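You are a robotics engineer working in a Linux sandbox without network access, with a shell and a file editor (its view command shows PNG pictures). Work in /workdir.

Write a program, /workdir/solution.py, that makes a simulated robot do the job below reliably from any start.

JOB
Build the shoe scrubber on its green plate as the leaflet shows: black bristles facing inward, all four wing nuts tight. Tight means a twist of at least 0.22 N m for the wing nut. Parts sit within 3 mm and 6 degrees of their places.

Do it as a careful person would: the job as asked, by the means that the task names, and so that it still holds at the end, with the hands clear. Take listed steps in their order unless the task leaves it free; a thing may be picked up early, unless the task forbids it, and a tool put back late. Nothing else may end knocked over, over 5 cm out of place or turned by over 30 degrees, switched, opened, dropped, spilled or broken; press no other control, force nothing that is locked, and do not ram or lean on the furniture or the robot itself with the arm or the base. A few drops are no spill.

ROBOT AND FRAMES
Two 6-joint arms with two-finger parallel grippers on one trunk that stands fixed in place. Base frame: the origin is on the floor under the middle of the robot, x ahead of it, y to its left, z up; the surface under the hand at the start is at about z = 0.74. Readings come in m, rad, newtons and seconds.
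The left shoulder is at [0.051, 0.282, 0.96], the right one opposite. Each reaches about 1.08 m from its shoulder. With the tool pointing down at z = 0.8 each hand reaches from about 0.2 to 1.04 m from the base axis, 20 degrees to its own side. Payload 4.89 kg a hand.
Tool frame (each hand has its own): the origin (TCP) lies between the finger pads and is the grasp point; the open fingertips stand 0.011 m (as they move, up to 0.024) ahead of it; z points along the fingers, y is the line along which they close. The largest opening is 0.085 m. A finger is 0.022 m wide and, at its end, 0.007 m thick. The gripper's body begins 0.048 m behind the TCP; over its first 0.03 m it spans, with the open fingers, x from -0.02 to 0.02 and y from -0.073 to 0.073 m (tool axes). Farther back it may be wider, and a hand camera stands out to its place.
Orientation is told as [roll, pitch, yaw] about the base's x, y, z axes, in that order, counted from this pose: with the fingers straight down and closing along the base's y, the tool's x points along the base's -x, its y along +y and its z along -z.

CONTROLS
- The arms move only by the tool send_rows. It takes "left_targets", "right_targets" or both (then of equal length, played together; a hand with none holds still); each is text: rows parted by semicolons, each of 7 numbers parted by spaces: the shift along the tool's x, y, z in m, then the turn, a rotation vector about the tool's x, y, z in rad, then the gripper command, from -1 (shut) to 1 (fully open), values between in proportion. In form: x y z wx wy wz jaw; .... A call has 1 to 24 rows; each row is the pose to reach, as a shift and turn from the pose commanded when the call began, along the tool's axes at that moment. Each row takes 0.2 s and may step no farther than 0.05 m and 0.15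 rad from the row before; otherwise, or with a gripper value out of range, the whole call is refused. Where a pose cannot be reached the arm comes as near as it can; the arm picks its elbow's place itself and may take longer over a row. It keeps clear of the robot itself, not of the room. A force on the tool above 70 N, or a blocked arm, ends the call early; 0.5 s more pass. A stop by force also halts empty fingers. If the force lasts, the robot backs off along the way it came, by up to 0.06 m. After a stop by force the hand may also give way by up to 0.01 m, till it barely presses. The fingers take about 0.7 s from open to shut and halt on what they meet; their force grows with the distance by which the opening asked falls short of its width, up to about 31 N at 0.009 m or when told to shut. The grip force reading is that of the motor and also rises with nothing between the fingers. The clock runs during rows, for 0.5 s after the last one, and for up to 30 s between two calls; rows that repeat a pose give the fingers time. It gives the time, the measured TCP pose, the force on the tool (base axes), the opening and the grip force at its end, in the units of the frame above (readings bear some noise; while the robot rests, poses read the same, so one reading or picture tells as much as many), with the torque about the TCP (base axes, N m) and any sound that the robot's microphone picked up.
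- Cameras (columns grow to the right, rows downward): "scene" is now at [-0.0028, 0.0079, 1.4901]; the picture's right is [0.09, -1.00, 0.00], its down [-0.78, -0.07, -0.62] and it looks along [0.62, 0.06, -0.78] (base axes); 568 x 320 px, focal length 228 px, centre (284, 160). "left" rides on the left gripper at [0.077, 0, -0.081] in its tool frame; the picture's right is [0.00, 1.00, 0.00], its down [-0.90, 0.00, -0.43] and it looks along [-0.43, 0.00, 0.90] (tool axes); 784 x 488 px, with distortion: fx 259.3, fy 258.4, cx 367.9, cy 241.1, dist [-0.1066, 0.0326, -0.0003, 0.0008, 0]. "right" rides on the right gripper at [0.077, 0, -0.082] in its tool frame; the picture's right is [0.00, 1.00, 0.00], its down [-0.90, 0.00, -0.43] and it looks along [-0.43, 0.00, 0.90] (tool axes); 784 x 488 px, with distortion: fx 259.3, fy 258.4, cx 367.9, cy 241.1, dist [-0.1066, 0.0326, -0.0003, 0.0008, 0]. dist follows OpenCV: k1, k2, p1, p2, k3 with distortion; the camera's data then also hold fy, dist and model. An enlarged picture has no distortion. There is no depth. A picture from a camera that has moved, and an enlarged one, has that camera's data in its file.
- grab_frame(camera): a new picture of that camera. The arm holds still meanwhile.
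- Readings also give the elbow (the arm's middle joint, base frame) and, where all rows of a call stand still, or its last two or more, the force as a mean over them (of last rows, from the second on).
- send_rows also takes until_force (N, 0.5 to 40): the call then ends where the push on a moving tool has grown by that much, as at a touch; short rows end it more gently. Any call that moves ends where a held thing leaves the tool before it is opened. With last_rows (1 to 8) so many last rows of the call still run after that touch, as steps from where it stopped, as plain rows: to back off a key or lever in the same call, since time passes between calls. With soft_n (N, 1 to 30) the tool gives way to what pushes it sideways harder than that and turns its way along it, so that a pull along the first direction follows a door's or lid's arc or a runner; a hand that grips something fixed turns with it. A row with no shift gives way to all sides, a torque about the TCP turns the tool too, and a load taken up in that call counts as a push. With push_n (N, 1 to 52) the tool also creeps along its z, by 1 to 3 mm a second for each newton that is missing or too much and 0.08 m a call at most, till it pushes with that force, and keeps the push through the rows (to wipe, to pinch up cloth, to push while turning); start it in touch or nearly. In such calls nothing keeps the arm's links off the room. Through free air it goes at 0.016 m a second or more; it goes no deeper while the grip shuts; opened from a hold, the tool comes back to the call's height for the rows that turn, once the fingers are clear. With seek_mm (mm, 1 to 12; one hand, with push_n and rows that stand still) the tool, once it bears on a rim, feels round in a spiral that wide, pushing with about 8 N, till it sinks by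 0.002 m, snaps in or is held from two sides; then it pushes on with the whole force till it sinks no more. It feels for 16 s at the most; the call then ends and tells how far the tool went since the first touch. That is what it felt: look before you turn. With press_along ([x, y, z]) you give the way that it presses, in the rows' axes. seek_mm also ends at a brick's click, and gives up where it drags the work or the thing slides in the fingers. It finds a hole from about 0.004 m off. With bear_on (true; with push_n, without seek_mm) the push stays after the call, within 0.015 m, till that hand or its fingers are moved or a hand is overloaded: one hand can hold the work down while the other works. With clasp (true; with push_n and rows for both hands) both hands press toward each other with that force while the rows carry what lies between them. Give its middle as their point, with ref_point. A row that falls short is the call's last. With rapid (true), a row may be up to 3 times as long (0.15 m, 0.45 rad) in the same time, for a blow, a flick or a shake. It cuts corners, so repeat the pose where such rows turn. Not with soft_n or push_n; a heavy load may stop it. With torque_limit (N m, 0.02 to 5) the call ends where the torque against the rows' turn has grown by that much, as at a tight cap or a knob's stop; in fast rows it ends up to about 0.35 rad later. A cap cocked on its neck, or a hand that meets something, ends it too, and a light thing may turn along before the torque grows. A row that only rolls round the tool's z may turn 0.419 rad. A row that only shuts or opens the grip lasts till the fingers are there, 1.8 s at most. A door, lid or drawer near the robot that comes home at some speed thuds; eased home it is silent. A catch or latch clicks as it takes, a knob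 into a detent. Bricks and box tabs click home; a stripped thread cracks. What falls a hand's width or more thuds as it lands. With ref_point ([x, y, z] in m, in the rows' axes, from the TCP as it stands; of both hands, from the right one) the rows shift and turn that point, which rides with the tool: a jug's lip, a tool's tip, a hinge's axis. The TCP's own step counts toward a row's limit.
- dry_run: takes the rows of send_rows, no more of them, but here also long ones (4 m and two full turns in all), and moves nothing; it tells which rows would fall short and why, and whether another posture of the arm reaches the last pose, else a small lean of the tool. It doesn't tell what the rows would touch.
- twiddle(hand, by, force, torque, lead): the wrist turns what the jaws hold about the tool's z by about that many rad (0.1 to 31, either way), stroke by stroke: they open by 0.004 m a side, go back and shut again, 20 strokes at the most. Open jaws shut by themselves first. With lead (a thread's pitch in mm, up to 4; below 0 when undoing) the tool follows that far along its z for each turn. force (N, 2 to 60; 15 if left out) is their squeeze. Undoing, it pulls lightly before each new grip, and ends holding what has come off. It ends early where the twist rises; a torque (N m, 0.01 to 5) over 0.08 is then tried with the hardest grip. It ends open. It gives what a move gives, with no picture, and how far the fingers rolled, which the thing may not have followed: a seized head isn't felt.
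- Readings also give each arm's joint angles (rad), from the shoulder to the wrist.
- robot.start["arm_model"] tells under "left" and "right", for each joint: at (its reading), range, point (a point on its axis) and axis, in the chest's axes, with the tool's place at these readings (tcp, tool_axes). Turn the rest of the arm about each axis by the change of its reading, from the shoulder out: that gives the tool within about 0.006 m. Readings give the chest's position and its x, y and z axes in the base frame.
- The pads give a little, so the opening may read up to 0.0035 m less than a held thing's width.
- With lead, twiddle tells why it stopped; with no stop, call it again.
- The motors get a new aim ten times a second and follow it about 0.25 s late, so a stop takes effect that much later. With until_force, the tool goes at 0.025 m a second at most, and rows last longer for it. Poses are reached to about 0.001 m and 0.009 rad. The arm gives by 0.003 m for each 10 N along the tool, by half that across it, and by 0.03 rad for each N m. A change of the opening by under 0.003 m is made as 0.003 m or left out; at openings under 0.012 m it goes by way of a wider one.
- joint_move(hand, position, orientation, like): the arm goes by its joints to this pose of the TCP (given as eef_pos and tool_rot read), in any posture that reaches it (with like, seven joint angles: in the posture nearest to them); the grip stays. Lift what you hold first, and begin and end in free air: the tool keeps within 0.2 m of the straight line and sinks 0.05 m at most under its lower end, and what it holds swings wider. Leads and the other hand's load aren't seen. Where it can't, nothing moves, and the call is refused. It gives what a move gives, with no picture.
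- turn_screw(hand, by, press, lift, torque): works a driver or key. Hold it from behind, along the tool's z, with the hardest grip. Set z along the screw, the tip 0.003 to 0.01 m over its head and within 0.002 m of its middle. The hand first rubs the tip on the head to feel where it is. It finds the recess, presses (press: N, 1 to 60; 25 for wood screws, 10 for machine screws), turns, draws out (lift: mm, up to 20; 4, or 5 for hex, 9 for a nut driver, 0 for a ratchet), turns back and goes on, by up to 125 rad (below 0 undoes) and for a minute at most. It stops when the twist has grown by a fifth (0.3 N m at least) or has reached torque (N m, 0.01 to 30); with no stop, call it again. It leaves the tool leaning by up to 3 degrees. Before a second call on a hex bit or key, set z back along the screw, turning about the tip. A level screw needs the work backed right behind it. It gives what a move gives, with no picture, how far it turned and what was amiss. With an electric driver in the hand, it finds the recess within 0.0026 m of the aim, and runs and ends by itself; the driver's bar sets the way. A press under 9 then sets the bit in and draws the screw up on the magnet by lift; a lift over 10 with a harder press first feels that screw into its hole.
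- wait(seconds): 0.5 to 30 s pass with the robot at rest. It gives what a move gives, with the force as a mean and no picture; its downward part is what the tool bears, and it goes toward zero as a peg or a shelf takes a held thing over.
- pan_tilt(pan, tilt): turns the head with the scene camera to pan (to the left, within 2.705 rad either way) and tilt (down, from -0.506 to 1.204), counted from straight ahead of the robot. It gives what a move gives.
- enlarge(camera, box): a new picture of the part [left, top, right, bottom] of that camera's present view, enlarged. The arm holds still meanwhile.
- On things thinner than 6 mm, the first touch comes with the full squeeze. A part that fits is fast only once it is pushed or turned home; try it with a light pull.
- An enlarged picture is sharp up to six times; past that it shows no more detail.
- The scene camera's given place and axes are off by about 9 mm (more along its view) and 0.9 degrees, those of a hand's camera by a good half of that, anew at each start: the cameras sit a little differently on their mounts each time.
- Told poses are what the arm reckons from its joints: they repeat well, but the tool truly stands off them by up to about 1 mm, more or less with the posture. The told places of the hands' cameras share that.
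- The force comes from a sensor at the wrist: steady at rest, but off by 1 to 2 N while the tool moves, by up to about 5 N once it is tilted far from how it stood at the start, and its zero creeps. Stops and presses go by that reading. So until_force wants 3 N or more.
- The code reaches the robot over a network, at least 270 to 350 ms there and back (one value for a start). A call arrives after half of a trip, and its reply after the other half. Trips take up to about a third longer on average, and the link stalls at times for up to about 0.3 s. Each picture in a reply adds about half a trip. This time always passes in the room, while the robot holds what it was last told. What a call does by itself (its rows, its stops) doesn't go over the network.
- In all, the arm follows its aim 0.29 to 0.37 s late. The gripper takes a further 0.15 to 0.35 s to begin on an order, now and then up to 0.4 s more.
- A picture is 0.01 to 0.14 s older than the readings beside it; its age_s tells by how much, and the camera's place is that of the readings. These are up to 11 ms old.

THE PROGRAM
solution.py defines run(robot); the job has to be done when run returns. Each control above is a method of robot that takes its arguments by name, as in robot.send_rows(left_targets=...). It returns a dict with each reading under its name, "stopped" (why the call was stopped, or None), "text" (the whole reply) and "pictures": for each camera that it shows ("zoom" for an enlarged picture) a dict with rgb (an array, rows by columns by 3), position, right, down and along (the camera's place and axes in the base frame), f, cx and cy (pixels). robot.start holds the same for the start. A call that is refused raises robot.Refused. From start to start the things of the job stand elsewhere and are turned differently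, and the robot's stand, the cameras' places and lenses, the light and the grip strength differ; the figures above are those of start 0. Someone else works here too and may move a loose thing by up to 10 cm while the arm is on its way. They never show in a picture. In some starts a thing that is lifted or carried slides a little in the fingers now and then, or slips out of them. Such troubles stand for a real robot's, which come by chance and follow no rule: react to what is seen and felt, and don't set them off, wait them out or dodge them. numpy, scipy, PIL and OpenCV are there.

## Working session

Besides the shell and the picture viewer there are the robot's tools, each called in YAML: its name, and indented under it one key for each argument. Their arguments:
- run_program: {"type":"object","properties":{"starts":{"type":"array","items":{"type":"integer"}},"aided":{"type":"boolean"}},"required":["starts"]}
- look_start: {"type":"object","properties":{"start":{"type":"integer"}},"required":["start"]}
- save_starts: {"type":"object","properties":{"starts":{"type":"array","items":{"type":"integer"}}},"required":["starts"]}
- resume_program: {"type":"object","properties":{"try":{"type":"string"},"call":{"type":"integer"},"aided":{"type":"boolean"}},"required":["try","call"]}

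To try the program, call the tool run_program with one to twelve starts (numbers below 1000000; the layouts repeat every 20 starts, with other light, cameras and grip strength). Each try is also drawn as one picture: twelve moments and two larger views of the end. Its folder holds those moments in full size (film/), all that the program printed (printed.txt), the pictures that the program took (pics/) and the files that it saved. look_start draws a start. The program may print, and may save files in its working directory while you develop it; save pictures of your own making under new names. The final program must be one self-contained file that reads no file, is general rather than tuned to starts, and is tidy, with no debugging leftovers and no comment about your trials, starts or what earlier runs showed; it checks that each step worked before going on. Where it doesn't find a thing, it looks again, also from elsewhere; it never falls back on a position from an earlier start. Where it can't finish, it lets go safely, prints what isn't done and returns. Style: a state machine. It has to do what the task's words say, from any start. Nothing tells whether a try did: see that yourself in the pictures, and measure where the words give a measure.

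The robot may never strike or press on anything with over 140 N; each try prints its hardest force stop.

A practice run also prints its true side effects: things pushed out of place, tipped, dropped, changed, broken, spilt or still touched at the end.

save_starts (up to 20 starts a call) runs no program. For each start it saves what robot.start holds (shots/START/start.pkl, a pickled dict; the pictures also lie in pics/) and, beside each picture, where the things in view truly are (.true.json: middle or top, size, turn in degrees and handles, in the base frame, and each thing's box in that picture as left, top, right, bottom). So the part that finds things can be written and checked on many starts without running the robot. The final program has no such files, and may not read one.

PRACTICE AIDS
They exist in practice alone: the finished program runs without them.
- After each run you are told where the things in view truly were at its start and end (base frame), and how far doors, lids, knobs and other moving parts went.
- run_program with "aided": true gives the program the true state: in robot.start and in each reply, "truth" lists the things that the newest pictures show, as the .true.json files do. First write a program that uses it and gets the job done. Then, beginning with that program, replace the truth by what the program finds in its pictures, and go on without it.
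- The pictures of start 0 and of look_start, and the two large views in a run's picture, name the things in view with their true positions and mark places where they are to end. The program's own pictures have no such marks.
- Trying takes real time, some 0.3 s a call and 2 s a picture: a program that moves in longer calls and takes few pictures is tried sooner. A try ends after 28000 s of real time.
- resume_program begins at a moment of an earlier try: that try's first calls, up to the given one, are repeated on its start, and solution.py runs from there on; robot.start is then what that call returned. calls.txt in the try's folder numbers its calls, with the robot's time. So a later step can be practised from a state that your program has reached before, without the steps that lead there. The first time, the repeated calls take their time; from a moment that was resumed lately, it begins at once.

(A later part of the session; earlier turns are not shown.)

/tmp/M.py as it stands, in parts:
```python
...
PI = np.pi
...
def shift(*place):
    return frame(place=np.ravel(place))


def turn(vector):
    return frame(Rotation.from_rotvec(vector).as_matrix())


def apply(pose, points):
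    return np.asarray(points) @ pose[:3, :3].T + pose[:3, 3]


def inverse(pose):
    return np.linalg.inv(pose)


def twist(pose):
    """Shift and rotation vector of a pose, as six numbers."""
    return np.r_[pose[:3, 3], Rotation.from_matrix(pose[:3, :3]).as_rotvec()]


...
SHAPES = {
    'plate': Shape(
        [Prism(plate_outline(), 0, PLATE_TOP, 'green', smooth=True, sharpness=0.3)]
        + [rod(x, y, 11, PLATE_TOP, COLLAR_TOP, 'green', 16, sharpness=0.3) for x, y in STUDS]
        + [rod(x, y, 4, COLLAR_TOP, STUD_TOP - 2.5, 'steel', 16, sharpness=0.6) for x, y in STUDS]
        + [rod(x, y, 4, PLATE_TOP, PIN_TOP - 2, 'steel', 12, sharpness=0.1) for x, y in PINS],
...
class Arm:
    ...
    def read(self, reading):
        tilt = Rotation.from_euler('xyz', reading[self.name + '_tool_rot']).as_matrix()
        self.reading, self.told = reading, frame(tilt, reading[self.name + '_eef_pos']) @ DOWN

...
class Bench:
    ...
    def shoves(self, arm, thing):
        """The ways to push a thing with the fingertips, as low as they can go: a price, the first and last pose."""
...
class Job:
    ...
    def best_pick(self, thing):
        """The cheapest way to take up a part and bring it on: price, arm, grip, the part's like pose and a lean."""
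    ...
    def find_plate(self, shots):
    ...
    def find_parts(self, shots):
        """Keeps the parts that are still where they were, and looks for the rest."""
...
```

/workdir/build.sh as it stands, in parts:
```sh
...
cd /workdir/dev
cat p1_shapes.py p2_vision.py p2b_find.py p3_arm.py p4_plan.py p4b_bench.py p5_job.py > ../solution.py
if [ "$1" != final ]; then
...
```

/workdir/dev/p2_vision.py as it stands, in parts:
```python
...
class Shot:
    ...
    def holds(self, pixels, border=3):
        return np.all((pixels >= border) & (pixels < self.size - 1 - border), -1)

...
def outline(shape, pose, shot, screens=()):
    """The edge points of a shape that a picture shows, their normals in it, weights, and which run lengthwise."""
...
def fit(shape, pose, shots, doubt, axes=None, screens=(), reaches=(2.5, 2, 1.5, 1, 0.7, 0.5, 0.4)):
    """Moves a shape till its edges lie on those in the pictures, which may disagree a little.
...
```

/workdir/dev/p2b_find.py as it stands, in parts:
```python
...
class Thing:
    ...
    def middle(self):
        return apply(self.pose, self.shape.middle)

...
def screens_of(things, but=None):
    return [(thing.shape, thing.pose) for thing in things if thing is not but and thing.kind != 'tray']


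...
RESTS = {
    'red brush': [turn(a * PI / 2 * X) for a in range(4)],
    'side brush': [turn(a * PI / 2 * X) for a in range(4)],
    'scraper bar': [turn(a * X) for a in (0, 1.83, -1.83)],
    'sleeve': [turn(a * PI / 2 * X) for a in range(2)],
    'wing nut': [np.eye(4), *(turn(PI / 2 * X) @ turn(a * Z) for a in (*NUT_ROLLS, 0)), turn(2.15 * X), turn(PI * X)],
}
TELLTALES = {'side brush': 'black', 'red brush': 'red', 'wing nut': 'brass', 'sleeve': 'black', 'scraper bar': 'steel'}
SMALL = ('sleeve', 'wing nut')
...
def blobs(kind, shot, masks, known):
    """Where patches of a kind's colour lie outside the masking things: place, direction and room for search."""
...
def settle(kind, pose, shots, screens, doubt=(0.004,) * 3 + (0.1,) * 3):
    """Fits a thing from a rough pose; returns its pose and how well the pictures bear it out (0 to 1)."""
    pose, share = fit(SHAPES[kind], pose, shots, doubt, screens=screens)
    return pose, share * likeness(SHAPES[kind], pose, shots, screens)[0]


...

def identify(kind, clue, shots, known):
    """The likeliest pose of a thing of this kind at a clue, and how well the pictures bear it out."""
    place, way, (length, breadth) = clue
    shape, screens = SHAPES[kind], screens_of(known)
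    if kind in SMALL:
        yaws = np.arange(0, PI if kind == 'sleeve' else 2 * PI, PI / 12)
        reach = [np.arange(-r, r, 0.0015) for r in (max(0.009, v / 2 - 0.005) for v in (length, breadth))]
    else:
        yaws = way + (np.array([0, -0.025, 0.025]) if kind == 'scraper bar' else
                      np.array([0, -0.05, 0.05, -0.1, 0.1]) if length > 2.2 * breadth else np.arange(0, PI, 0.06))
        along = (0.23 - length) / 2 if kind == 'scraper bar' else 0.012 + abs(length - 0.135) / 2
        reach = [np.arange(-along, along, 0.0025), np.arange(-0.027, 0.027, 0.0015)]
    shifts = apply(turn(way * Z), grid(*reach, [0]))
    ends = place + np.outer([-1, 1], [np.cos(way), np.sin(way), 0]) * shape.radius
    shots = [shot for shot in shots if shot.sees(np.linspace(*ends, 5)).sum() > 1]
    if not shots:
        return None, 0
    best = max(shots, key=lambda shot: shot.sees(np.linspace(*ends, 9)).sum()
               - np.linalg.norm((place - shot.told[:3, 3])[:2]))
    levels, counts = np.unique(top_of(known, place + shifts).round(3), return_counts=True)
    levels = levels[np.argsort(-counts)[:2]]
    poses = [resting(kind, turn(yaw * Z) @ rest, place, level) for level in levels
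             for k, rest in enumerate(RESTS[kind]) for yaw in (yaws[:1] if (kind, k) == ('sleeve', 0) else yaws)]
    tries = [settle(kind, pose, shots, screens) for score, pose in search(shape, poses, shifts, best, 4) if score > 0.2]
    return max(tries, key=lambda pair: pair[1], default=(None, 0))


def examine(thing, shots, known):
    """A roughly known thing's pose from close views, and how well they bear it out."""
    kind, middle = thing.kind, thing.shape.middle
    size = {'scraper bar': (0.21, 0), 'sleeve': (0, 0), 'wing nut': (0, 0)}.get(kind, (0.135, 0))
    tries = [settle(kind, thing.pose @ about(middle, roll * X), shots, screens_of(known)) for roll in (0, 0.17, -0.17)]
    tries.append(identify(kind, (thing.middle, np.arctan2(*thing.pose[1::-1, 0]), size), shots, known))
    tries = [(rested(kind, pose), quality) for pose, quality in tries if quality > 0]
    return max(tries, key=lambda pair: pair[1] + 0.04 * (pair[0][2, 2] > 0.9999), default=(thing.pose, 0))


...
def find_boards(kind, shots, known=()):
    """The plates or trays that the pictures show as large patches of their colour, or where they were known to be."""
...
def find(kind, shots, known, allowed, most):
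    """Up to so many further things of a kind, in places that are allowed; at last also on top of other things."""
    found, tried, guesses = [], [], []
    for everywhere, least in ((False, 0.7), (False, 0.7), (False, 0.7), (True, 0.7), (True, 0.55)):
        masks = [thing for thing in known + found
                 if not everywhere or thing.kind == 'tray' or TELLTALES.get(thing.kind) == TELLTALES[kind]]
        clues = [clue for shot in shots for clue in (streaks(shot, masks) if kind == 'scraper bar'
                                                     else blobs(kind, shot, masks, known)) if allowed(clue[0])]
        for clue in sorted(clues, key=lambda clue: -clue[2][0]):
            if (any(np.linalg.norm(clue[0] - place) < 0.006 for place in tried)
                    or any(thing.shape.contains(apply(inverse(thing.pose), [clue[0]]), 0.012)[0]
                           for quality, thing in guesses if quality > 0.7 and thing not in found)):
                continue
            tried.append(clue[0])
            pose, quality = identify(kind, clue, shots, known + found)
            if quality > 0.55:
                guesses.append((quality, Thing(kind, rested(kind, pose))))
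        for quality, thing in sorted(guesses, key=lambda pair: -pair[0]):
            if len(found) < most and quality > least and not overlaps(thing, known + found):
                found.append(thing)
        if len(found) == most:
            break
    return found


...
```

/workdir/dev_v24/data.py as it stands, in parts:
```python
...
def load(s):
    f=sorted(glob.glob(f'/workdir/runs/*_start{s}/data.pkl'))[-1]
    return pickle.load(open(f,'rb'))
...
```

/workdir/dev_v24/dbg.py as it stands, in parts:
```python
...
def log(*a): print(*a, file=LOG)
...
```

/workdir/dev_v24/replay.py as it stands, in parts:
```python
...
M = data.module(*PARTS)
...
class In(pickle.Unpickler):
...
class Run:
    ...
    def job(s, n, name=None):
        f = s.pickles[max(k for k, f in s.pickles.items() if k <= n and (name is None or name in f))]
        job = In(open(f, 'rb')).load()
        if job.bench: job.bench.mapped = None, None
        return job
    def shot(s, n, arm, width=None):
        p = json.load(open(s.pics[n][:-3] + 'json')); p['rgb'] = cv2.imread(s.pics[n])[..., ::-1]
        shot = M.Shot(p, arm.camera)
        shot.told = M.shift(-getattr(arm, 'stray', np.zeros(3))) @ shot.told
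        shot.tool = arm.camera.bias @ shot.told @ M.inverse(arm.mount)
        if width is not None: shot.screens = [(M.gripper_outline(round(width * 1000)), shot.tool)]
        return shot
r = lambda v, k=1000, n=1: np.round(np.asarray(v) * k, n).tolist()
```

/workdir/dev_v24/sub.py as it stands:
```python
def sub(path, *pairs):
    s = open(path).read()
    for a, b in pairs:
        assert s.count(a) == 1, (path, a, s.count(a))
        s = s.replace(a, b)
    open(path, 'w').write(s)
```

```bash
cd /workdir/dev; cat > t42.py <<'EOF'
"""Tracks the right tray through a try's pictures."""
from replay import *
import sys
A=Run('029_start119'); job=A.job(910); first=A.job(70,'choose')
tray=[t for t in first.bench.things if t.kind=='tray' and t.middle[1]<0][0]
R=Run(sys.argv[1]); arm=job.arms[1]
for n in sorted(R.pics):
    if n<50 or n>740: continue
    p=json.load(open(R.pics[n][:-3]+'json'))
    if p['position'][1]>0.05: continue
    s=R.shot(n,arm,0.0852)
    pts=M.outline(tray.shape,tray.pose,s)[0]
    if len(pts)<12: continue
    best=max((M.fit(tray.shape,M.shift(dx,0,0)@tray.pose,[s],(0.005,0.005,2e-4,1e-3,1e-3,0.01),reaches=(4,2.5,1.5,1,0.7)) for dx in (0,0.009)),key=lambda a:a[1])
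    front=(np.abs(M.apply(M.inverse(tray.pose),pts)[:,0])>0.139).sum()
    if best[1]>0.3 and front>3: print(n,os.path.basename(R.pics[n]),'cam',r(p['position'],1000,0),'moved',r((best[0]-tray.pose)[:2,3]),'turn',r(M.twist(best[0]@M.inverse(tray.pose))[5]),'share %.2f'%best[1],flush=True)
EOF
python t42.py 028_start119 > /tmp/a.txt & python t42.py 029_start119 > /tmp/b.txt; wait; cat /tmp/a.txt; echo; cat /tmp/b.txt
```

```text
50 066_zoom.png cam [453.0, -10.0, 1138.0] moved [1.1, -1.0] turn -0.4 share 0.72
52 068_zoom.png cam [664.0, -11.0, 1126.0] moved [3.8, 0.1] turn 1.3 share 0.84
54 071_zoom.png cam [722.0, -251.0, 1137.0] moved [-0.3, 0.4] turn -1.1 share 0.69
56 073_zoom.png cam [452.0, -251.0, 1137.0] moved [2.2, -1.3] turn -1.0 share 0.69
81 103_zoom.png cam [381.0, -60.0, 1136.0] moved [0.0, -1.4] turn -0.2 share 0.78
83 106_zoom.png cam [652.0, -60.0, 1136.0] moved [-0.3, -0.3] turn -1.5 share 0.89
85 108_zoom.png cam [652.0, -300.0, 1137.0] moved [1.1, 0.0] turn -0.6 share 0.75
87 110_zoom.png cam [383.0, -300.0, 1138.0] moved [1.1, -1.7] turn -2.0 share 0.80
164 198_zoom.png cam [728.0, -190.0, 1022.0] moved [6.3, 0.3] turn -1.0 share 0.83
166 200_zoom.png cam [727.0, -346.0, 1021.0] moved [0.1, 1.8] turn -0.9 share 0.79
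170 205_zoom.png cam [703.0, -248.0, 919.0] moved [-0.1, 0.6] turn -1.2 share 0.79
176 211_zoom.png cam [518.0, 45.0, 982.0] moved [0.2, -0.6] turn -1.9 share 0.72
177 212_zoom.png cam [518.0, 45.0, 982.0] moved [0.2, -1.2] turn -3.8 share 0.47
178 213_zoom.png cam [518.0, 45.0, 982.0] moved [8.7, -0.1] turn 0.3 share 0.74
269 311_zoom.png cam [462.0, 48.0, 985.0] moved [10.7, -0.7] turn 1.3 share 0.63
270 312_zoom.png cam [462.0, 48.0, 985.0] moved [8.2, 0.7] turn -0.3 share 0.62
333 379_zoom.png cam [647.0, -89.0, 1014.0] moved [-1.0, 0.1] turn -3.7 share 0.73
335 381_zoom.png cam [648.0, -244.0, 1015.0] moved [-0.5, 0.2] turn 0.3 share 0.57
339 385_zoom.png cam [645.0, -166.0, 908.0] moved [-0.5, 0.5] turn -0.6 share 0.65
354 401_zoom.png cam [456.0, 19.0, 1078.0] moved [-0.2, -2.7] turn -0.3 share 0.61
357 404_zoom.png cam [652.0, 1.0, 1018.0] moved [7.4, -1.7] turn -2.3 share 0.63
359 406_zoom.png cam [652.0, -153.0, 1018.0] moved [1.8, 0.2] turn -2.8 share 0.34
363 411_zoom.png cam [649.0, -75.0, 911.0] moved [3.4, 1.5] turn -3.5 share 0.74
382 431_zoom.png cam [532.0, -97.0, 932.0] moved [0.9, -0.1] turn 0.1 share 0.91
385 434_zoom.png cam [532.0, -203.0, 932.0] moved [1.0, 0.2] turn -0.5 share 0.89
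390 439_zoom.png cam [606.0, -26.0, 826.0] moved [0.5, -0.1] turn -0.2 share 0.79
491 545_zoom.png cam [455.0, -181.0, 922.0] moved [1.0, -0.0] turn -0.2 share 0.75
525 580_zoom.png cam [462.0, 48.0, 974.0] moved [10.6, -0.4] turn -0.5 share 0.65
526 581_zoom.png cam [462.0, 48.0, 974.0] moved [4.1, -1.1] turn 2.4 share 0.46
527 582_zoom.png cam [462.0, 48.0, 974.0] moved [8.1, 0.6] turn -0.1 share 0.65
594 652_zoom.png cam [465.0, -18.0, 922.0] moved [0.8, -1.7] turn 0.5 share 0.78
597 655_zoom.png cam [465.0, -123.0, 922.0] moved [0.5, -0.0] turn 0.6 share 0.85
608 666_zoom.png cam [256.0, 16.0, 890.0] moved [-1.8, -1.6] turn -1.7 share 0.96
699 760_zoom.png cam [516.0, -2.0, 932.0] moved [1.0, -2.4] turn 0.8 share 0.68
702 763_zoom.png cam [516.0, -107.0, 932.0] moved [0.1, -0.8] turn 0.0 share 0.72
707 768_zoom.png cam [567.0, -62.0, 934.0] moved [-0.4, -0.5] turn 0.4 share 0.78
730 792_zoom.png cam [492.0, 31.0, 1136.0] moved [8.7, -0.1] turn -6.7 share 0.63
732 794_zoom.png cam [647.0, 30.0, 1105.0] moved [8.2, 0.3] turn -0.4 share 0.56
734 796_zoom.png cam [703.0, -210.0, 1125.0] moved [8.9, -0.8] turn -5.4 share 0.61
736 798_zoom.png cam [492.0, -209.0, 1137.0] moved [9.4, -0.4] turn -7.4 share 0.64

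50 066_zoom.png cam [453.0, -11.0, 1137.0] moved [1.2, -1.0] turn -0.2 share 0.70
52 068_zoom.png cam [664.0, -11.0, 1125.0] moved [3.6, 0.0] turn 1.7 share 0.87
54 071_zoom.png cam [722.0, -251.0, 1137.0] moved [-0.3, 0.3] turn -1.1 share 0.71
56 073_zoom.png cam [452.0, -250.0, 1137.0] moved [1.9, -0.8] turn -0.4 share 0.70
132 162_zoom.png cam [726.0, -188.0, 1021.0] moved [-0.1, 0.5] turn -1.2 share 0.84
134 164_zoom.png cam [727.0, -344.0, 1021.0] moved [0.1, 1.8] turn -1.5 share 0.79
138 169_zoom.png cam [703.0, -248.0, 919.0] moved [0.2, 0.5] turn -1.3 share 0.80
144 175_zoom.png cam [519.0, 46.0, 983.0] moved [-0.1, -0.5] turn -2.3 share 0.66
145 176_zoom.png cam [519.0, 46.0, 983.0] moved [-0.0, -1.3] turn -1.5 share 0.69
146 177_zoom.png cam [519.0, 46.0, 983.0] moved [0.2, -0.4] turn -0.3 share 0.91
237 277_zoom.png cam [462.0, 48.0, 985.0] moved [10.5, -0.5] turn 1.3 share 0.67
238 278_zoom.png cam [462.0, 48.0, 985.0] moved [10.8, -0.5] turn -0.9 share 0.67
302 346_zoom.png cam [648.0, -90.0, 1017.0] moved [-0.7, -0.2] turn -3.7 share 0.69
304 348_zoom.png cam [648.0, -243.0, 1017.0] moved [-0.3, 0.2] turn -0.0 share 0.55
308 352_zoom.png cam [645.0, -166.0, 908.0] moved [-1.1, 0.9] turn -0.6 share 0.65
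323 368_zoom.png cam [453.0, 17.0, 1077.0] moved [1.3, -1.3] turn -1.3 share 0.74
326 371_zoom.png cam [651.0, 2.0, 1018.0] moved [7.5, -1.9] turn -2.5 share 0.62
328 373_zoom.png cam [652.0, -152.0, 1018.0] moved [2.0, 0.9] turn -1.5 share 0.37
332 378_zoom.png cam [648.0, -75.0, 911.0] moved [3.6, 1.3] turn -3.9 share 0.75
351 398_zoom.png cam [532.0, -96.0, 932.0] moved [1.0, -0.1] turn 0.3 share 0.91
354 401_zoom.png cam [532.0, -204.0, 932.0] moved [1.0, 0.2] turn -0.5 share 0.89
359 406_zoom.png cam [607.0, -26.0, 826.0] moved [0.5, -0.4] turn -0.0 share 0.80
395 444_zoom.png cam [382.0, -59.0, 1136.0] moved [0.8, -1.8] turn 2.4 share 0.83
397 446_zoom.png cam [652.0, -59.0, 1138.0] moved [3.1, -1.1] turn -0.8 share 0.95
399 448_zoom.png cam [653.0, -300.0, 1137.0] moved [3.4, -1.6] turn -1.7 share 0.92
401 450_zoom.png cam [383.0, -300.0, 1136.0] moved [1.7, -2.7] turn -0.5 share 0.82
418 468_zoom.png cam [470.0, -31.0, 973.0] moved [0.8, -2.2] turn -0.0 share 0.94
499 552_zoom.png cam [493.0, 29.0, 1137.0] moved [3.3, -1.7] turn 1.1 share 0.93
501 554_zoom.png cam [647.0, 29.0, 1105.0] moved [2.0, -2.8] turn -1.0 share 0.78
503 556_zoom.png cam [703.0, -210.0, 1126.0] moved [3.2, -0.8] turn -0.9 share 0.99
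505 558_zoom.png cam [492.0, -210.0, 1137.0] moved [3.0, -1.9] turn 0.3 share 0.93
539 594_zoom.png cam [465.0, -16.0, 924.0] moved [8.2, -1.9] turn 1.4 share 0.77
542 597_zoom.png cam [464.0, -122.0, 923.0] moved [8.2, 0.0] turn 0.3 share 0.64
553 608_zoom.png cam [255.0, 17.0, 891.0] moved [1.0, -1.5] turn -0.5 share 0.95
655 713_zoom.png cam [522.0, -2.0, 931.0] moved [3.6, -2.1] turn -0.3 share 0.95
658 716_zoom.png cam [522.0, -108.0, 931.0] moved [3.4, -2.0] turn -0.9 share 0.92
663 722_zoom.png cam [571.0, -40.0, 935.0] moved [1.4, -1.9] turn 0.6 share 0.52
```

```bash
cd /workdir/dev; cat > t43.py <<'EOF'
from replay import *
A=Run('029_start119'); R=Run('028_start119'); job=A.job(910)
for ns in ((720,722,724,726,730,732,734,736),(767,769,771,773,776,778,780,782)):
    shots=[R.shot(n,job.arms[k>3],0.0852) for k,n in enumerate(ns)]
    trays=M.find_boards('tray',shots); known=[job.plate,*trays,*job.built]
    ims=[]
    for s,n in zip(shots,ns):
        for c in M.blobs('wing nut',s,known,known):
            print(n,'clue',r(c[0]),r(c[2]),job.bench.room.holds(c[0]), end=' ')
            pose,q=M.identify('wing nut',c,shots,known)
            print('q %.2f'%q, r(M.apply(pose,M.SHAPES['wing nut'].middle)) if q else None, r(pose[2,:3],1,2) if q else None)
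    best=(None,0)
    for roll in np.arange(-1.2,1.3,0.3):
      for yaw in np.radians([170,180,190,200]):
        pose=M.shift(0.569,-0.0535,0.7565)@M.turn(yaw*M.Z)@M.RESTS['wing nut'][3]@M.turn(roll*M.Z)@M.shift(-M.SHAPES['wing nut'].middle)
        p,q=M.settle('wing nut',pose,shots,M.screens_of(known))
        if q>best[1]: best=p,q
    print('best',best[1],r(M.apply(best[0],M.SHAPES['wing nut'].middle)),r(best[0][2,:3],1,2),r(best[0][:3,2],1,2))
EOF
python t43.py
```

```text
720 clue [568.7, -54.2, 758.7] [28.0, 18.4] True q 0.39 [567.4, -55.7, 758.7] [-0.05, -0.01, -1.0]
730 clue [568.7, -53.6, 758.7] [28.6, 19.9] True q 0.37 [569.6, -53.1, 756.3] [0.33, 0.94, -0.01]
736 clue [570.9, -54.8, 758.7] [32.2, 18.4] True q 0.41 [573.7, -56.8, 747.0] [-0.02, 0.84, -0.54]
best 0.8343598403700856 [569.2, -53.7, 756.1] [-0.81, 0.59, -0.01] [-0.1, 0.99, -0.01]
767 clue [571.2, -57.4, 758.7] [23.5, 17.7] True q 0.51 [572.9, -54.7, 747.4] [0.26, 0.97, -0.03]
776 clue [569.0, -53.9, 758.7] [32.8, 19.6] True q 0.50 [573.0, -54.5, 747.6] [0.26, 0.97, -0.02]
782 clue [570.5, -55.9, 758.7] [36.9, 18.7] True q 0.50 [573.0, -54.6, 747.7] [0.26, 0.97, -0.03]
best 0.8501412424871836 [569.3, -54.3, 755.9] [-0.8, 0.6, -0.0] [-0.09, 1.0, -0.0]
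```

```bash
cd /workdir/dev; python - <<'EOF'
from sub import sub
sub('p2b_find.py', ("""TELLTALES = {""", """# Small parts may also lean on an edge, at any angle.
ASKEW = {'sleeve': [turn(a * PI / 12 * X) for a in range(12)],
         'wing nut': [turn(a * PI / 8 * X) @ turn(b * PI / 8 * Z) for a in range(9) for b in range(8)]}
TELLTALES = {"""),
("""def identify(kind, clue, shots, known):
    \"\"\"The likeliest pose of a thing of this kind at a clue, and how well the pictures bear it out.\"\"\"
""", """def identify(kind, clue, shots, known, rests):
    \"\"\"The likeliest pose of a thing that lies at a clue in one of these ways, and how well the pictures bear it out.\"\"\"
"""),
("""for k, rest in enumerate(RESTS[kind]) for yaw in (yaws[:1]""", """for k, rest in enumerate(rests[kind]) for yaw in (yaws[:1]"""),
("""    tries.append(identify(kind, (thing.middle, np.arctan2(*thing.pose[1::-1, 0]), size), shots, known))
""", """    clue = thing.middle, np.arctan2(*thing.pose[1::-1, 0]), size
    tries.append(identify(kind, clue, shots, known, RESTS))
    if kind in ASKEW and max(quality for _, quality in tries) < 0.7:
        tries.append(identify(kind, clue, shots, known, ASKEW))
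"""),
("""    \"\"\"Up to so many further things of a kind, in places that are allowed; at last also on top of other things.\"\"\"
    found, tried, guesses = [], [], []
    for everywhere, least in ((False, 0.7), (False, 0.7), (False, 0.7), (True, 0.7), (True, 0.55)):
""", """    \"\"\"Up to so many further things of a kind, in places that are allowed; at last also on other things or askew.\"\"\"
    found, tried, guesses = [], [], []
    rounds = [(False, RESTS, 0.7)] * 3 + [(True, RESTS, 0.7), (True, ASKEW if kind in ASKEW else RESTS, 0.55)]
    for everywhere, rests, least in rounds:
        tried = tried if rests is RESTS else []
"""),
("""identify(kind, clue, shots, known + found)""", """identify(kind, clue, shots, known + found, rests)"""))
EOF
cat > t43.py <<'EOF'
from replay import *
import time
A=Run('029_start119'); R=Run('028_start119'); job=A.job(910)
for ns in ((720,722,724,726,730,732,734,736),(744,746,748,750,753,755,757,759),(767,769,771,773,776,778,780,782),(790,792,794,796,799,801,803,805)):
    shots=[R.shot(n,job.arms[k>3],0.0852) for k,n in enumerate(ns)]
    trays=M.find_boards('tray',shots); known=[job.plate,*trays,*job.built]
    t0=time.process_time()
    for t in M.find('wing nut',shots,known,job.bench.room.holds,1):
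        print(ns[0],r(t.middle),r(t.pose[2,:3],1,2),'q %.2f'%M.settle('wing nut',t.pose,shots,M.screens_of(known))[1],'cpu %.1f'%(time.process_time()-t0),flush=True)
EOF
OMP_NUM_THREADS=1 python t43.py
```

```text
720 [569.1, -53.5, 756.7] [0.91, -0.41, -0.06] q 0.68 cpu 28.2
744 [550.9, 35.0, 780.5] [0.0, -0.0, 1.0] q 0.70 cpu 4.0
```

```bash
cd /workdir/dev; cat > t44.py <<'EOF'
from replay import *
import time
A=Run('029_start119'); R=Run('028_start119'); job=A.job(910)
S=M.search
def search(shape,poses,shifts,shot,count):
    t0=time.process_time(); out=S(shape,poses,shifts,shot,40); t1=time.process_time()
    qs=[M.settle('wing nut',p,shots,M.screens_of(known))[1] for s,p in out]
    print('  n',len(poses),len(shifts),'cpu %.1f %.1f'%(t1-t0,time.process_time()-t1),' '.join('%.2f/%.2f'%(s,q) for (s,p),q in zip(out,qs)),flush=True)
    return out[:count]
M.search=search
for ns in ((767,769,771,773,776,778,780,782),(790,792,794,796,799,801,803,805),(744,746,748,750,753,755,757,759)):
    shots=[R.shot(n,job.arms[k>3],0.0852) for k,n in enumerate(ns)]
    trays=M.find_boards('tray',shots); known=[job.plate,*trays,*job.built]
    for s,n in zip(shots,ns):
        for c in M.blobs('wing nut',s,known,known):
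            print(n,r(c[0]),r(c[2]))
            M.identify('wing nut',c,shots,known,M.ASKEW)
EOF
OMP_NUM_THREADS=1 python t44.py
```

```text
767 [571.2, -57.4, 758.7] [23.5, 17.7]
  n 3456 144 cpu 11.5 4.9 0.64/0.38 0.63/0.39 0.61/0.43 0.59/0.39 0.59/0.38 0.59/0.69 0.58/0.79 0.58/0.42 0.56/0.34 0.55/0.39 0.54/0.38 0.52/0.49 0.52/0.44 0.51/0.53 0.50/0.76 0.49/0.35 0.48/0.54 0.48/0.69 0.47/0.50 0.47/0.33 0.46/0.48 0.46/0.53 0.46/0.45 0.45/0.43 0.45/0.42 0.45/0.44 0.44/0.34 0.44/0.38 0.43/0.46 0.43/0.32 0.43/0.32 0.43/0.38 0.43/0.39 0.43/0.33 0.42/0.38 0.42/0.37 0.42/0.34 0.42/0.38 0.42/0.48 0.41/0.52
776 [569.0, -53.9, 758.7] [32.8, 19.6]
  n 3456 192 cpu 13.9 4.9 0.65/0.38 0.61/0.79 0.60/0.40 0.59/0.45 0.58/0.39 0.57/0.39 0.56/0.39 0.56/0.43 0.55/0.41 0.55/0.55 0.54/0.44 0.50/0.49 0.50/0.38 0.49/0.75 0.48/0.37 0.47/0.43 0.47/0.70 0.47/0.38 0.47/0.50 0.46/0.53 0.46/0.33 0.46/0.52 0.46/0.34 0.45/0.41 0.45/0.42 0.45/0.31 0.45/0.45 0.44/0.34 0.44/0.39 0.44/0.38 0.43/0.48 0.43/0.56 0.43/0.55 0.43/0.47 0.42/0.37 0.42/0.34 0.42/0.36 0.42/0.38 0.42/0.34 0.42/0.39
782 [570.5, -55.9, 758.7] [36.9, 18.7]
  n 3456 216 cpu 14.6 4.8 0.66/0.38 0.64/0.45 0.62/0.40 0.60/0.42 0.59/0.39 0.58/0.55 0.58/0.41 0.57/0.37 0.56/0.78 0.54/0.40 0.52/0.53 0.52/0.42 0.50/0.44 0.49/0.39 0.49/0.71 0.48/0.78 0.48/0.35 0.47/0.50 0.46/0.33 0.46/0.31 0.46/0.52 0.46/0.37 0.45/0.46 0.45/0.41 0.45/0.46 0.44/0.52 0.44/0.45 0.44/0.37 0.44/0.29 0.43/0.36 0.43/0.37 0.43/0.30 0.43/0.34 0.43/0.33 0.43/0.53 0.43/0.43 0.42/0.35 0.42/0.32 0.42/0.32 0.42/0.42
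799 [572.6, -53.1, 758.7] [46.5, 19.3]
  n 3456 300 cpu 15.7 4.0 0.53/0.48 0.53/0.53 0.52/0.54 0.50/0.42 0.48/0.57 0.45/0.49 0.43/0.40 0.42/0.76 0.42/0.58 0.42/0.37 0.41/0.41 0.41/0.52 0.40/0.38 0.40/0.35 0.39/0.33 0.39/0.35 0.39/0.61 0.38/0.36 0.38/0.33 0.38/0.32 0.38/0.34 0.38/0.50 0.38/0.39 0.37/0.46 0.37/0.52 0.36/0.43 0.36/0.45 0.36/0.34 0.36/0.49 0.36/0.37 0.36/0.34 0.36/0.53 0.35/0.30 0.35/0.38 0.35/0.38 0.35/0.38 0.35/0.38 0.34/0.45 0.34/0.43 0.34/0.44
801 [570.7, -53.2, 758.7] [20.4, 17.0]
  n 3456 144 cpu 8.4 4.1 0.57/0.47 0.56/0.42 0.55/0.58 0.55/0.51 0.48/0.56 0.46/0.49 0.46/0.37 0.45/0.71 0.44/0.58 0.43/0.36 0.41/0.33 0.41/0.32 0.41/0.44 0.41/0.30 0.40/0.55 0.38/0.36 0.38/0.67 0.38/0.32 0.38/0.45 0.37/0.52 0.37/0.44 0.37/0.40 0.37/0.36 0.36/0.51 0.36/0.43 0.36/0.43 0.35/0.41 0.35/0.38 0.35/0.37 0.35/0.34 0.35/0.41 0.35/0.52 0.35/0.39 0.35/0.37 0.35/0.36 0.35/0.36 0.34/0.40 0.34/0.29 0.34/0.48 0.34/0.48
803 [571.9, -58.9, 758.7] [20.2, 15.9]
  n 3456 144 cpu 8.7 4.2 0.60/0.42 0.56/0.52 0.55/0.46 0.53/0.57 0.49/0.58 0.43/0.45 0.43/0.58 0.43/0.37 0.43/0.35 0.42/0.34 0.41/0.36 0.40/0.41 0.39/0.76 0.39/0.41 0.38/0.50 0.38/0.52 0.38/0.66 0.38/0.37 0.38/0.45 0.38/0.41 0.37/0.29 0.36/0.37 0.36/0.38 0.36/0.41 0.36/0.34 0.36/0.43 0.36/0.53 0.36/0.39 0.35/0.36 0.35/0.49 0.35/0.35 0.35/0.31 0.34/0.31 0.34/0.43 0.34/0.41 0.34/0.29 0.34/0.37 0.34/0.46 0.34/0.43 0.34/0.35
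805 [570.3, -56.5, 758.7] [41.6, 19.0]
  n 3456 264 cpu 12.3 4.0 0.57/0.58 0.55/0.47 0.53/0.41 0.52/0.47 0.47/0.49 0.46/0.57 0.44/0.42 0.44/0.58 0.43/0.76 0.43/0.37 0.43/0.41 0.40/0.38 0.39/0.35 0.39/0.37 0.39/0.54 0.39/0.41 0.38/0.51 0.38/0.43 0.37/0.34 0.37/0.37 0.37/0.38 0.37/0.38 0.37/0.42 0.36/0.45 0.36/0.34 0.36/0.38 0.36/0.33 0.36/0.53 0.36/0.51 0.36/0.43 0.36/0.30 0.35/0.62 0.35/0.44 0.35/0.37 0.35/0.30 0.34/0.35 0.34/0.35 0.34/0.32 0.34/0.37 0.34/0.33
753 [572.6, -52.9, 758.7] [39.9, 17.7]
  n 3456 240 cpu 11.3 2.7 0.56/0.84 0.54/0.40 0.53/0.47 0.53/0.61 0.52/0.54 0.52/0.45 0.50/0.89 0.49/0.44 0.49/0.47 0.49/0.48 0.48/0.55 0.48/0.57 0.48/0.50 0.48/0.46 0.48/0.64 0.48/0.36 0.47/0.44 0.47/0.60 0.46/0.47 0.46/0.49 0.46/0.59 0.46/0.48 0.46/0.38 0.45/0.47 0.45/0.47 0.44/0.41 0.43/0.53 0.43/0.46 0.43/0.50 0.43/0.50 0.43/0.53 0.43/0.40 0.43/0.49 0.43/0.54 0.43/0.54 0.43/0.40 0.42/0.39 0.42/0.47 0.42/0.49 0.42/0.37
759 [570.8, -56.7, 758.7] [40.1, 18.5]
  n 3456 252 cpu 11.6 2.9 0.55/0.42 0.54/0.73 0.54/0.89 0.50/0.42 0.50/0.51 0.49/0.83 0.49/0.46 0.48/0.38 0.48/0.44 0.48/0.44 0.48/0.43 0.47/0.46 0.47/0.48 0.46/0.46 0.46/0.57 0.46/0.49 0.45/0.58 0.44/0.62 0.44/0.60 0.44/0.53 0.44/0.44 0.44/0.39 0.44/0.45 0.43/0.37 0.42/0.40 0.42/0.38 0.42/0.39 0.42/0.60 0.42/0.59 0.42/0.53 0.42/0.53 0.42/0.53 0.42/0.47 0.42/0.33 0.41/0.47 0.41/0.50 0.41/0.54 0.41/0.46 0.41/0.46 0.41/0.46
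```

```bash
cd /workdir/dev; python - <<'EOF'
from sub import sub
sub('p2b_find.py', ("""ASKEW = {'sleeve': [turn(a * PI / 12 * X) for a in range(12)],
""", """ASKEW = {**RESTS, 'sleeve': [turn(a * PI / 12 * X) for a in range(12)],
"""),
("""for k, rest in enumerate(rests[kind]) for yaw""", """for k, rest in enumerate(rests) for yaw"""),
("""    tries.append(identify(kind, clue, shots, known, RESTS))
    if kind in ASKEW and max(quality for _, quality in tries) < 0.7:
        tries.append(identify(kind, clue, shots, known, ASKEW))
""", """    tries.append(identify(kind, clue, shots, known, RESTS[kind]))
    if kind in SMALL and max(quality for _, quality in tries) < 0.7:
        tries.append(identify(kind, clue, shots, known, ASKEW[kind]))
"""),
("""    rounds = [(False, RESTS, 0.7)] * 3 + [(True, RESTS, 0.7), (True, ASKEW if kind in ASKEW else RESTS, 0.55)]
    for everywhere, rests, least in rounds:
        tried = tried if rests is RESTS else []
""", """    flat, askew = RESTS[kind], ASKEW[kind]
    rounds = [(False, flat, 0.7)] * 3 + [(False, askew, 0.7), (True, flat, 0.7), (True, askew, 0.55)]
    for everywhere, rests, least in rounds:
"""),
("""< 0.006 for place in tried)""", """< 0.006 for place, ways in tried if ways is rests)"""),
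("""            tried.append(clue[0])
""", """            tried.append((clue[0], rests))
"""),
("""    tries = [settle(kind, pose, shots, screens) for score, pose in search(shape, poses, shifts, best, 4) if score > 0.2]
""", """    tries = [settle(kind, pose, shots, screens)
             for score, pose in search(shape, poses, shifts, best, 4 + len(poses) // 200) if score > 0.2]
"""),
("""at last also on other things or askew.""", """at last also askew or on other things."""))
EOF
cat > t43.py <<'EOF'
from replay import *
import time
A=Run('029_start119'); R=Run('028_start119'); job=A.job(910)
for ns in ((720,722,724,726,730,732,734,736),(744,746,748,750,753,755,757,759),(767,769,771,773,776,778,780,782),(790,792,794,796,799,801,803,805)):
    shots=[R.shot(n,job.arms[k>3],0.0852) for k,n in enumerate(ns)]
    trays=M.find_boards('tray',shots); known=[job.plate,*trays,*job.built]
    t0=time.process_time()
    for t in M.find('wing nut',shots,known,job.bench.room.holds,1):
        print(ns[0],r(t.middle),r(t.pose[2,:3],1,2),'q %.2f'%M.settle('wing nut',t.pose,shots,M.screens_of(known))[1],'cpu %.1f'%(time.process_time()-t0),flush=True)
        seat=job.seats[-1]; keep=seat.thing; seat.thing=None
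        job.bench.things=[k for k in known if k is not keep]+[t]; job.thing=t
        p=job.best_pick(t)
        print('   plan',p[0], len(p)>1 and (p[1].name,r((p[3]@p[2].pose)[:3,1:3].T,1,2),p[2].width))
        ways=sorted(((price,a.name,r(s[:3,3],1000,0),r((e-s)[:2,3],1000,0)) for a in job.arms for price,s,e in job.bench.shoves(a,t)))
        print('   shoves',len(ways),ways[:3])
        seat.thing=keep
EOF
OMP_NUM_THREADS=1 python t43.py
```

```text
720 [569.4, -53.5, 755.8] [0.78, -0.62, -0.05] q 0.82 cpu 11.3
   plan inf False
   shoves 19 [(np.float64(-23.09321300340431), 'right', [598.0, -46.0, 782.0], [-62.0, -17.0]), (np.float64(-22.693280242138734), 'left', [598.0, -46.0, 782.0], [-62.0, -17.0]), (np.float64(-22.228162962249172), 'left', [598.0, -46.0, 782.0], [-62.0, -17.0])]
744 [570.2, -53.8, 755.3] [0.8, -0.6, -0.01] q 0.91 cpu 14.1
   plan inf False
   shoves 19 [(np.float64(-23.87879143283182), 'right', [596.0, -39.0, 782.0], [-55.0, -32.0]), (np.float64(-23.41163550361533), 'left', [596.0, -39.0, 782.0], [-55.0, -32.0]), (np.float64(-23.164990038746723), 'left', [596.0, -39.0, 782.0], [-55.0, -32.0])]
767 [570.0, -54.0, 755.1] [0.77, -0.63, -0.03] q 0.84 cpu 14.2
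   plan inf False
   shoves 15 [(np.float64(-23.094019673156993), 'right', [599.0, -46.0, 782.0], [-62.0, -17.0]), (np.float64(-22.69016810333509), 'left', [599.0, -46.0, 782.0], [-62.0, -17.0]), (np.float64(-22.225752273541694), 'left', [599.0, -46.0, 782.0], [-62.0, -17.0])]
790 [570.2, -53.5, 755.8] [0.76, -0.65, -0.02] q 0.83 cpu 16.4
   plan inf False
   shoves 19 [(np.float64(-23.868207026886843), 'right', [597.0, -38.0, 782.0], [-55.0, -32.0]), (np.float64(-23.404644727693004), 'left', [597.0, -38.0, 782.0], [-55.0, -32.0]), (np.float64(-23.36148777341737), 'right', [599.0, -46.0, 782.0], [-62.0, -17.0])]
```

```bash
cd /workdir; python - <<'EOF'
import re,glob
for f in sorted(glob.glob('runs/02[3-9]*/log.txt')):
    blocks=re.split(r'\n(?=[a-z_]+ #)', open(f).read()); out=[]
    for i,b in enumerate(blocks):
        if b.startswith('inspect') and i>2 and blocks[i-2].startswith('set_down'):
            m=re.search(r'examine (wing nut|sleeve) q (\S+) moved (\S+) at (\[.*?\]) tilt (\d+)',b)
            if m: out.append('%s%.0f%s'%(m[1][0],float(m[3]),'!'*('TROUBLE' in b)))
    print(f[5:-8],' '.join(out[:16]))
EOF
ls dev/t*.py | tr '\n' ' '; grep -l "find_parts" dev/t*.py
```

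```text
023_start42 s2 w2 w1 w3
023_start45 s31 s1 s2 s1 w0 w2 w2 w2
023_start46 w1 w2 w2 w2
023_start47 w1 w1 w2 w2
023_start49 w1 w2 w3 w1
023_start50 s1 w2 w2 w3 w4 w2
023_start52 w2 w1 w22! w8 w3 w1
023_start58 w2 w3
024_start45 
026_start60 w1 w1 w1 w10
026_start61 w0 w2 w1 w3 w0
026_start63 w1 w1 w1 w3 w1
026_start64 w1 w1 w0 w3 w1
026_start67 w1 w1 w1 w1
026_start68 s1 s1 w0 w1 w1 w3 w1
026_start71 s0 w0 w1 w1 w1
026_start73 s1 w1 w1 w1 w1
026_start74 w1 w1 w1 w0
027_start66 s1 w1 w1 w3 w3
027_start70 s1 w2 w1 w2 w0
027_start72 w0 w0 w1 w3 w1
027_start75 w1 w1 w0 w3 w0
027_start76 s0 w0 w1 w2 w3 w1
027_start77 w2 w2 w3 w3 w3 w3 w1 w1 w1 w0 w1 w1 w1 w1 w0 w1
027_start78 w1 w1 w3
027_start79 w1 w1 w1
027_start84 w0 w1 w1 w4 w1
029_start119 w12! w1 w1 w1 w2 w1
dev/t1.py dev/t10.py dev/t11.py dev/t12.py dev/t13.py dev/t14.py dev/t15.py dev/t16.py dev/t17.py dev/t18.py dev/t19.py dev/t2.py dev/t20.py dev/t21.py dev/t22.py dev/t23.py dev/t24.py dev/t25.py dev/t26.py dev/t27.py dev/t28.py dev/t3.py dev/t30.py dev/t31.py dev/t32.py dev/t33.py dev/t34.py dev/t35.py dev/t36.py dev/t37.py dev/t38.py dev/t39.py dev/t4.py dev/t40.py dev/t41.py dev/t42.py dev/t43.py dev/t44.py dev/t5.py dev/t6.py dev/t7.py dev/t8.py dev/t9.py dev/topview.py 
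```

```bash
cd /workdir/dev; cat > t45.py <<'EOF'
"""Replays all logged surveys with the present finder and compares with what was found then."""
import replay
from replay import *
import sys,time
replay.SHARED += [None]*400
for d in sorted(sum((glob.glob('/workdir/runs/%s*/log.txt'%a) for a in sys.argv[1:]),[])):
    R=Run(d.split('/')[-2])
    for f in sorted(glob.glob(R.dir+'/s_*_survey.pkl'))[:3]:
        n=int(os.path.basename(f).split('_')[1])
        later=[g for g in sorted(glob.glob(R.dir+'/s_*_choose.pkl')) if int(os.path.basename(g).split('_')[1])>n]
        if not later: continue
        m=int(os.path.basename(later[0]).split('_')[1])
        job=In(open(f,'rb')).load(); then=In(open(later[0],'rb')).load()
        job.bench.room=then.bench.room; job.bench.mapped=None,None
        shots=[]
        for k in sorted(R.pics):
            if n<k<=m:
                y=json.load(open(R.pics[k][:-3]+'json'))['position'][1]
                shots.append(R.shot(k,then.arms[int(y<job.plate.pose[1,3])],0.0852))
        t0=time.process_time(); job.find_plate(shots); job.find_parts(shots)
        a,b=job.bench.things,then.bench.things
        far=lambda u,v:[(t.kind,r(t.middle,1000,0)) for t in u if min([np.linalg.norm(t.middle-o.middle) for o in v if o.kind==t.kind],default=1)>0.003]
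        print(R.dir[-11:],n,len(shots),len(a),len(b),'cpu %.0f'%(time.process_time()-t0),'new',far(a,b),'old',far(b,a),flush=True)
EOF
(OMP_NUM_THREADS=1 python t45.py 026 029 > /tmp/a.txt 2>&1 &  OMP_NUM_THREADS=1 python t45.py 027 > /tmp/b.txt 2>&1; wait); cat /tmp/a.txt /tmp/b.txt
```

```text
026_start60 37 8 18 18 cpu 21 new [] old []
026_start60 140 8 18 18 cpu 3 new [] old []
026_start60 170 8 18 18 cpu 15 new [] old []
026_start61 38 8 18 18 cpu 24 new [] old []
026_start61 148 8 18 18 cpu 15 new [] old []
026_start61 754 8 18 18 cpu 3 new [] old []
026_start63 37 8 18 18 cpu 29 new [] old []
026_start63 187 8 18 18 cpu 3 new [] old []
026_start63 232 8 18 18 cpu 3 new [] old []
026_start64 37 8 18 18 cpu 33 new [] old []
026_start64 70 8 18 18 cpu 4 new [] old []
026_start64 121 8 18 18 cpu 3 new [] old []
026_start67 37 8 18 18 cpu 42 new [] old []
026_start67 79 8 18 18 cpu 10 new [] old []
026_start67 125 8 18 18 cpu 6 new [] old []
026_start68 37 8 18 18 cpu 40 new [] old []
026_start71 37 8 18 18 cpu 39 new [] old []
026_start73 41 8 18 18 cpu 38 new [] old []
026_start73 699 8 18 18 cpu 4 new [] old []
026_start74 38 8 18 18 cpu 37 new [] old []
026_start74 151 8 18 18 cpu 26 new [] old []
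29_start119 37 8 18 18 cpu 36 new [] old []
29_start119 383 8 18 16 cpu 4 new [('tray', [698.0, -168.0, 750.0]), ('wing nut', [576.0, -54.0, 755.0])] old []
29_start119 486 8 18 18 cpu 5 new [] old []
027_start66 38 8 18 18 cpu 28 new [] old []
027_start66 609 8 18 18 cpu 2 new [] old []
027_start70 37 8 18 18 cpu 26 new [] old []
027_start70 165 8 18 18 cpu 24 new [] old []
027_start72 37 8 18 18 cpu 30 new [] old []
027_start75 37 8 18 18 cpu 59 new [] old []
027_start75 210 8 18 18 cpu 5 new [] old []
027_start75 725 8 18 18 cpu 3 new [] old []
027_start76 37 8 18 18 cpu 26 new [] old []
027_start76 606 8 18 18 cpu 3 new [] old []
027_start76 745 8 18 18 cpu 3 new [] old []
027_start77 37 8 18 18 cpu 31 new [] old []
027_start77 94 8 18 18 cpu 4 new [] old []
027_start77 498 8 18 18 cpu 3 new [] old []
027_start78 38 8 18 18 cpu 42 new [('scraper bar', [433.0, 218.0, 748.0])] old [('scraper bar', [620.0, -421.0, 765.0])]
027_start78 548 8 18 18 cpu 3 new [] old []
027_start78 730 8 18 18 cpu 2 new [] old []
027_start79 37 8 18 18 cpu 29 new [] old []
027_start79 397 8 18 18 cpu 3 new [] old []
027_start79 725 8 18 18 cpu 3 new [] old []
027_start84 37 8 18 18 cpu 27 new [] old []
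027_start84 323 8 18 18 cpu 3 new [] old []
```

```bash
cd /workdir/dev; cat > t46.py <<'EOF'
import replay
from replay import *
replay.SHARED += [None]*400
R=Run('027_start78'); job=R.job(38,'survey'); f=sorted(glob.glob(R.dir+'/s_*_choose.pkl'))[0]; then=In(open(f,'rb')).load(); m=int(os.path.basename(f).split('_')[1])
job.bench.room=then.bench.room
shots=[R.shot(k,then.arms[int(json.load(open(R.pics[k][:-3]+'json'))['position'][1]<job.plate.pose[1,3])],0.0852) for k in sorted(R.pics) if 38<k<=m]
I=M.identify
def identify(kind,clue,*a):
    out=I(kind,clue,*a)
    if kind=='scraper bar' and out[1]>0.3: print(r(clue[0],1000,0),r(clue[2],1000,0),'q %.2f'%out[1],r(M.apply(out[0],M.SHAPES[kind].middle),1000,0),r(out[0][2,:3],1,2))
    return out
M.identify=identify
job.find_plate(shots); job.find_parts(shots)
for t in job.bench.things:
    if t.kind in('tray','scraper bar'): print(t.kind,r(t.middle))
for t in then.bench.things:
    if t.kind in('tray','scraper bar'): print('then',t.kind,r(t.middle))
print([os.path.basename(R.pics[k]) for k in sorted(R.pics) if 38<k<=m])
EOF
grep -n "dev\b\|dev/" data.py; OMP_NUM_THREADS=1 python t46.py
```

```text
2:sys.path.insert(0,'/workdir/dev')
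32:    src=''.join(open(f'/workdir/dev/{p}.py').read() for p in parts)
[620.0, -411.0, 752.0] [213.0, 0.0] q 0.71 [620.0, -421.0, 765.0] [0.0, 0.0, 1.0]
[621.0, 340.0, 752.0] [212.0, 0.0] q 0.92 [620.0, 330.0, 765.0] [-0.0, -0.0, 1.0]
[767.0, 60.0, 752.0] [212.0, 0.0] q 0.48 [754.0, 56.0, 747.0] [-0.01, 0.97, -0.25]
[637.0, 69.0, 752.0] [207.0, 0.0] q 0.44 [626.0, 50.0, 746.0] [-0.0, 0.97, -0.24]
[767.0, -158.0, 752.0] [199.0, 0.0] q 0.39 [755.0, -153.0, 746.0] [-0.02, 0.95, -0.3]
[763.0, -139.0, 752.0] [159.0, 0.0] q 0.48 [755.0, -147.0, 747.0] [0.03, -0.91, -0.4]
[610.0, -186.0, 752.0] [147.0, 0.0] q 0.32 [626.0, -181.0, 746.0] [-0.0, -0.97, -0.24]
[772.0, 85.0, 752.0] [141.0, 0.0] q 0.45 [754.0, 40.0, 747.0] [0.01, -0.97, -0.25]
[445.0, 172.0, 752.0] [116.0, 0.0] q 0.74 [433.0, 218.0, 748.0] [0.01, -0.96, -0.28]
[595.0, 95.0, 752.0] [78.0, 0.0] q 0.37 [631.0, 89.0, 747.0] [0.03, -0.98, -0.17]
[772.0, -212.0, 752.0] [69.0, 0.0] q 0.42 [755.0, -147.0, 747.0] [0.03, -0.92, -0.4]
[736.0, 137.0, 752.0] [69.0, 0.0] q 0.47 [754.0, 57.0, 748.0] [-0.01, 0.97, -0.25]
[772.0, -31.0, 752.0] [65.0, 0.0] q 0.64 [755.0, -13.0, 748.0] [0.01, -0.91, -0.4]
[446.0, -226.0, 752.0] [63.0, 0.0] q 0.54 [430.0, -311.0, 757.0] [-0.02, -0.97, -0.25]
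[446.0, -340.0, 752.0] [63.0, 0.0] q 0.45 [430.0, -324.0, 756.0] [-0.02, -0.97, -0.24]
[682.0, 95.0, 752.0] [60.0, 0.0] q 0.35 [626.0, 90.0, 746.0] [-0.01, -0.98, -0.18]
[578.0, -192.0, 752.0] [46.0, 0.0] q 0.37 [625.0, -181.0, 746.0] [-0.01, -0.97, -0.23]
[772.0, -223.0, 752.0] [44.0, 0.0] q 0.44 [755.0, -148.0, 747.0] [0.01, -0.91, -0.4]
[772.0, -10.0, 752.0] [40.0, 0.0] q 0.54 [755.0, -13.0, 747.0] [-0.02, -0.95, -0.31]
tray [592.5, -320.6, 750.4]
tray [591.7, 230.0, 750.4]
scraper bar [619.8, 330.2, 764.6]
scraper bar [432.7, 218.2, 748.3]
then tray [591.7, 230.0, 750.4]
then tray [592.5, -320.5, 750.4]
then scraper bar [619.8, 330.3, 764.5]
then scraper bar [620.3, -420.5, 765.3]
['055_zoom.png', '058_zoom.png', '060_zoom.png', '063_zoom.png', '067_zoom.png', '069_zoom.png', '072_zoom.png', '074_zoom.png']
```

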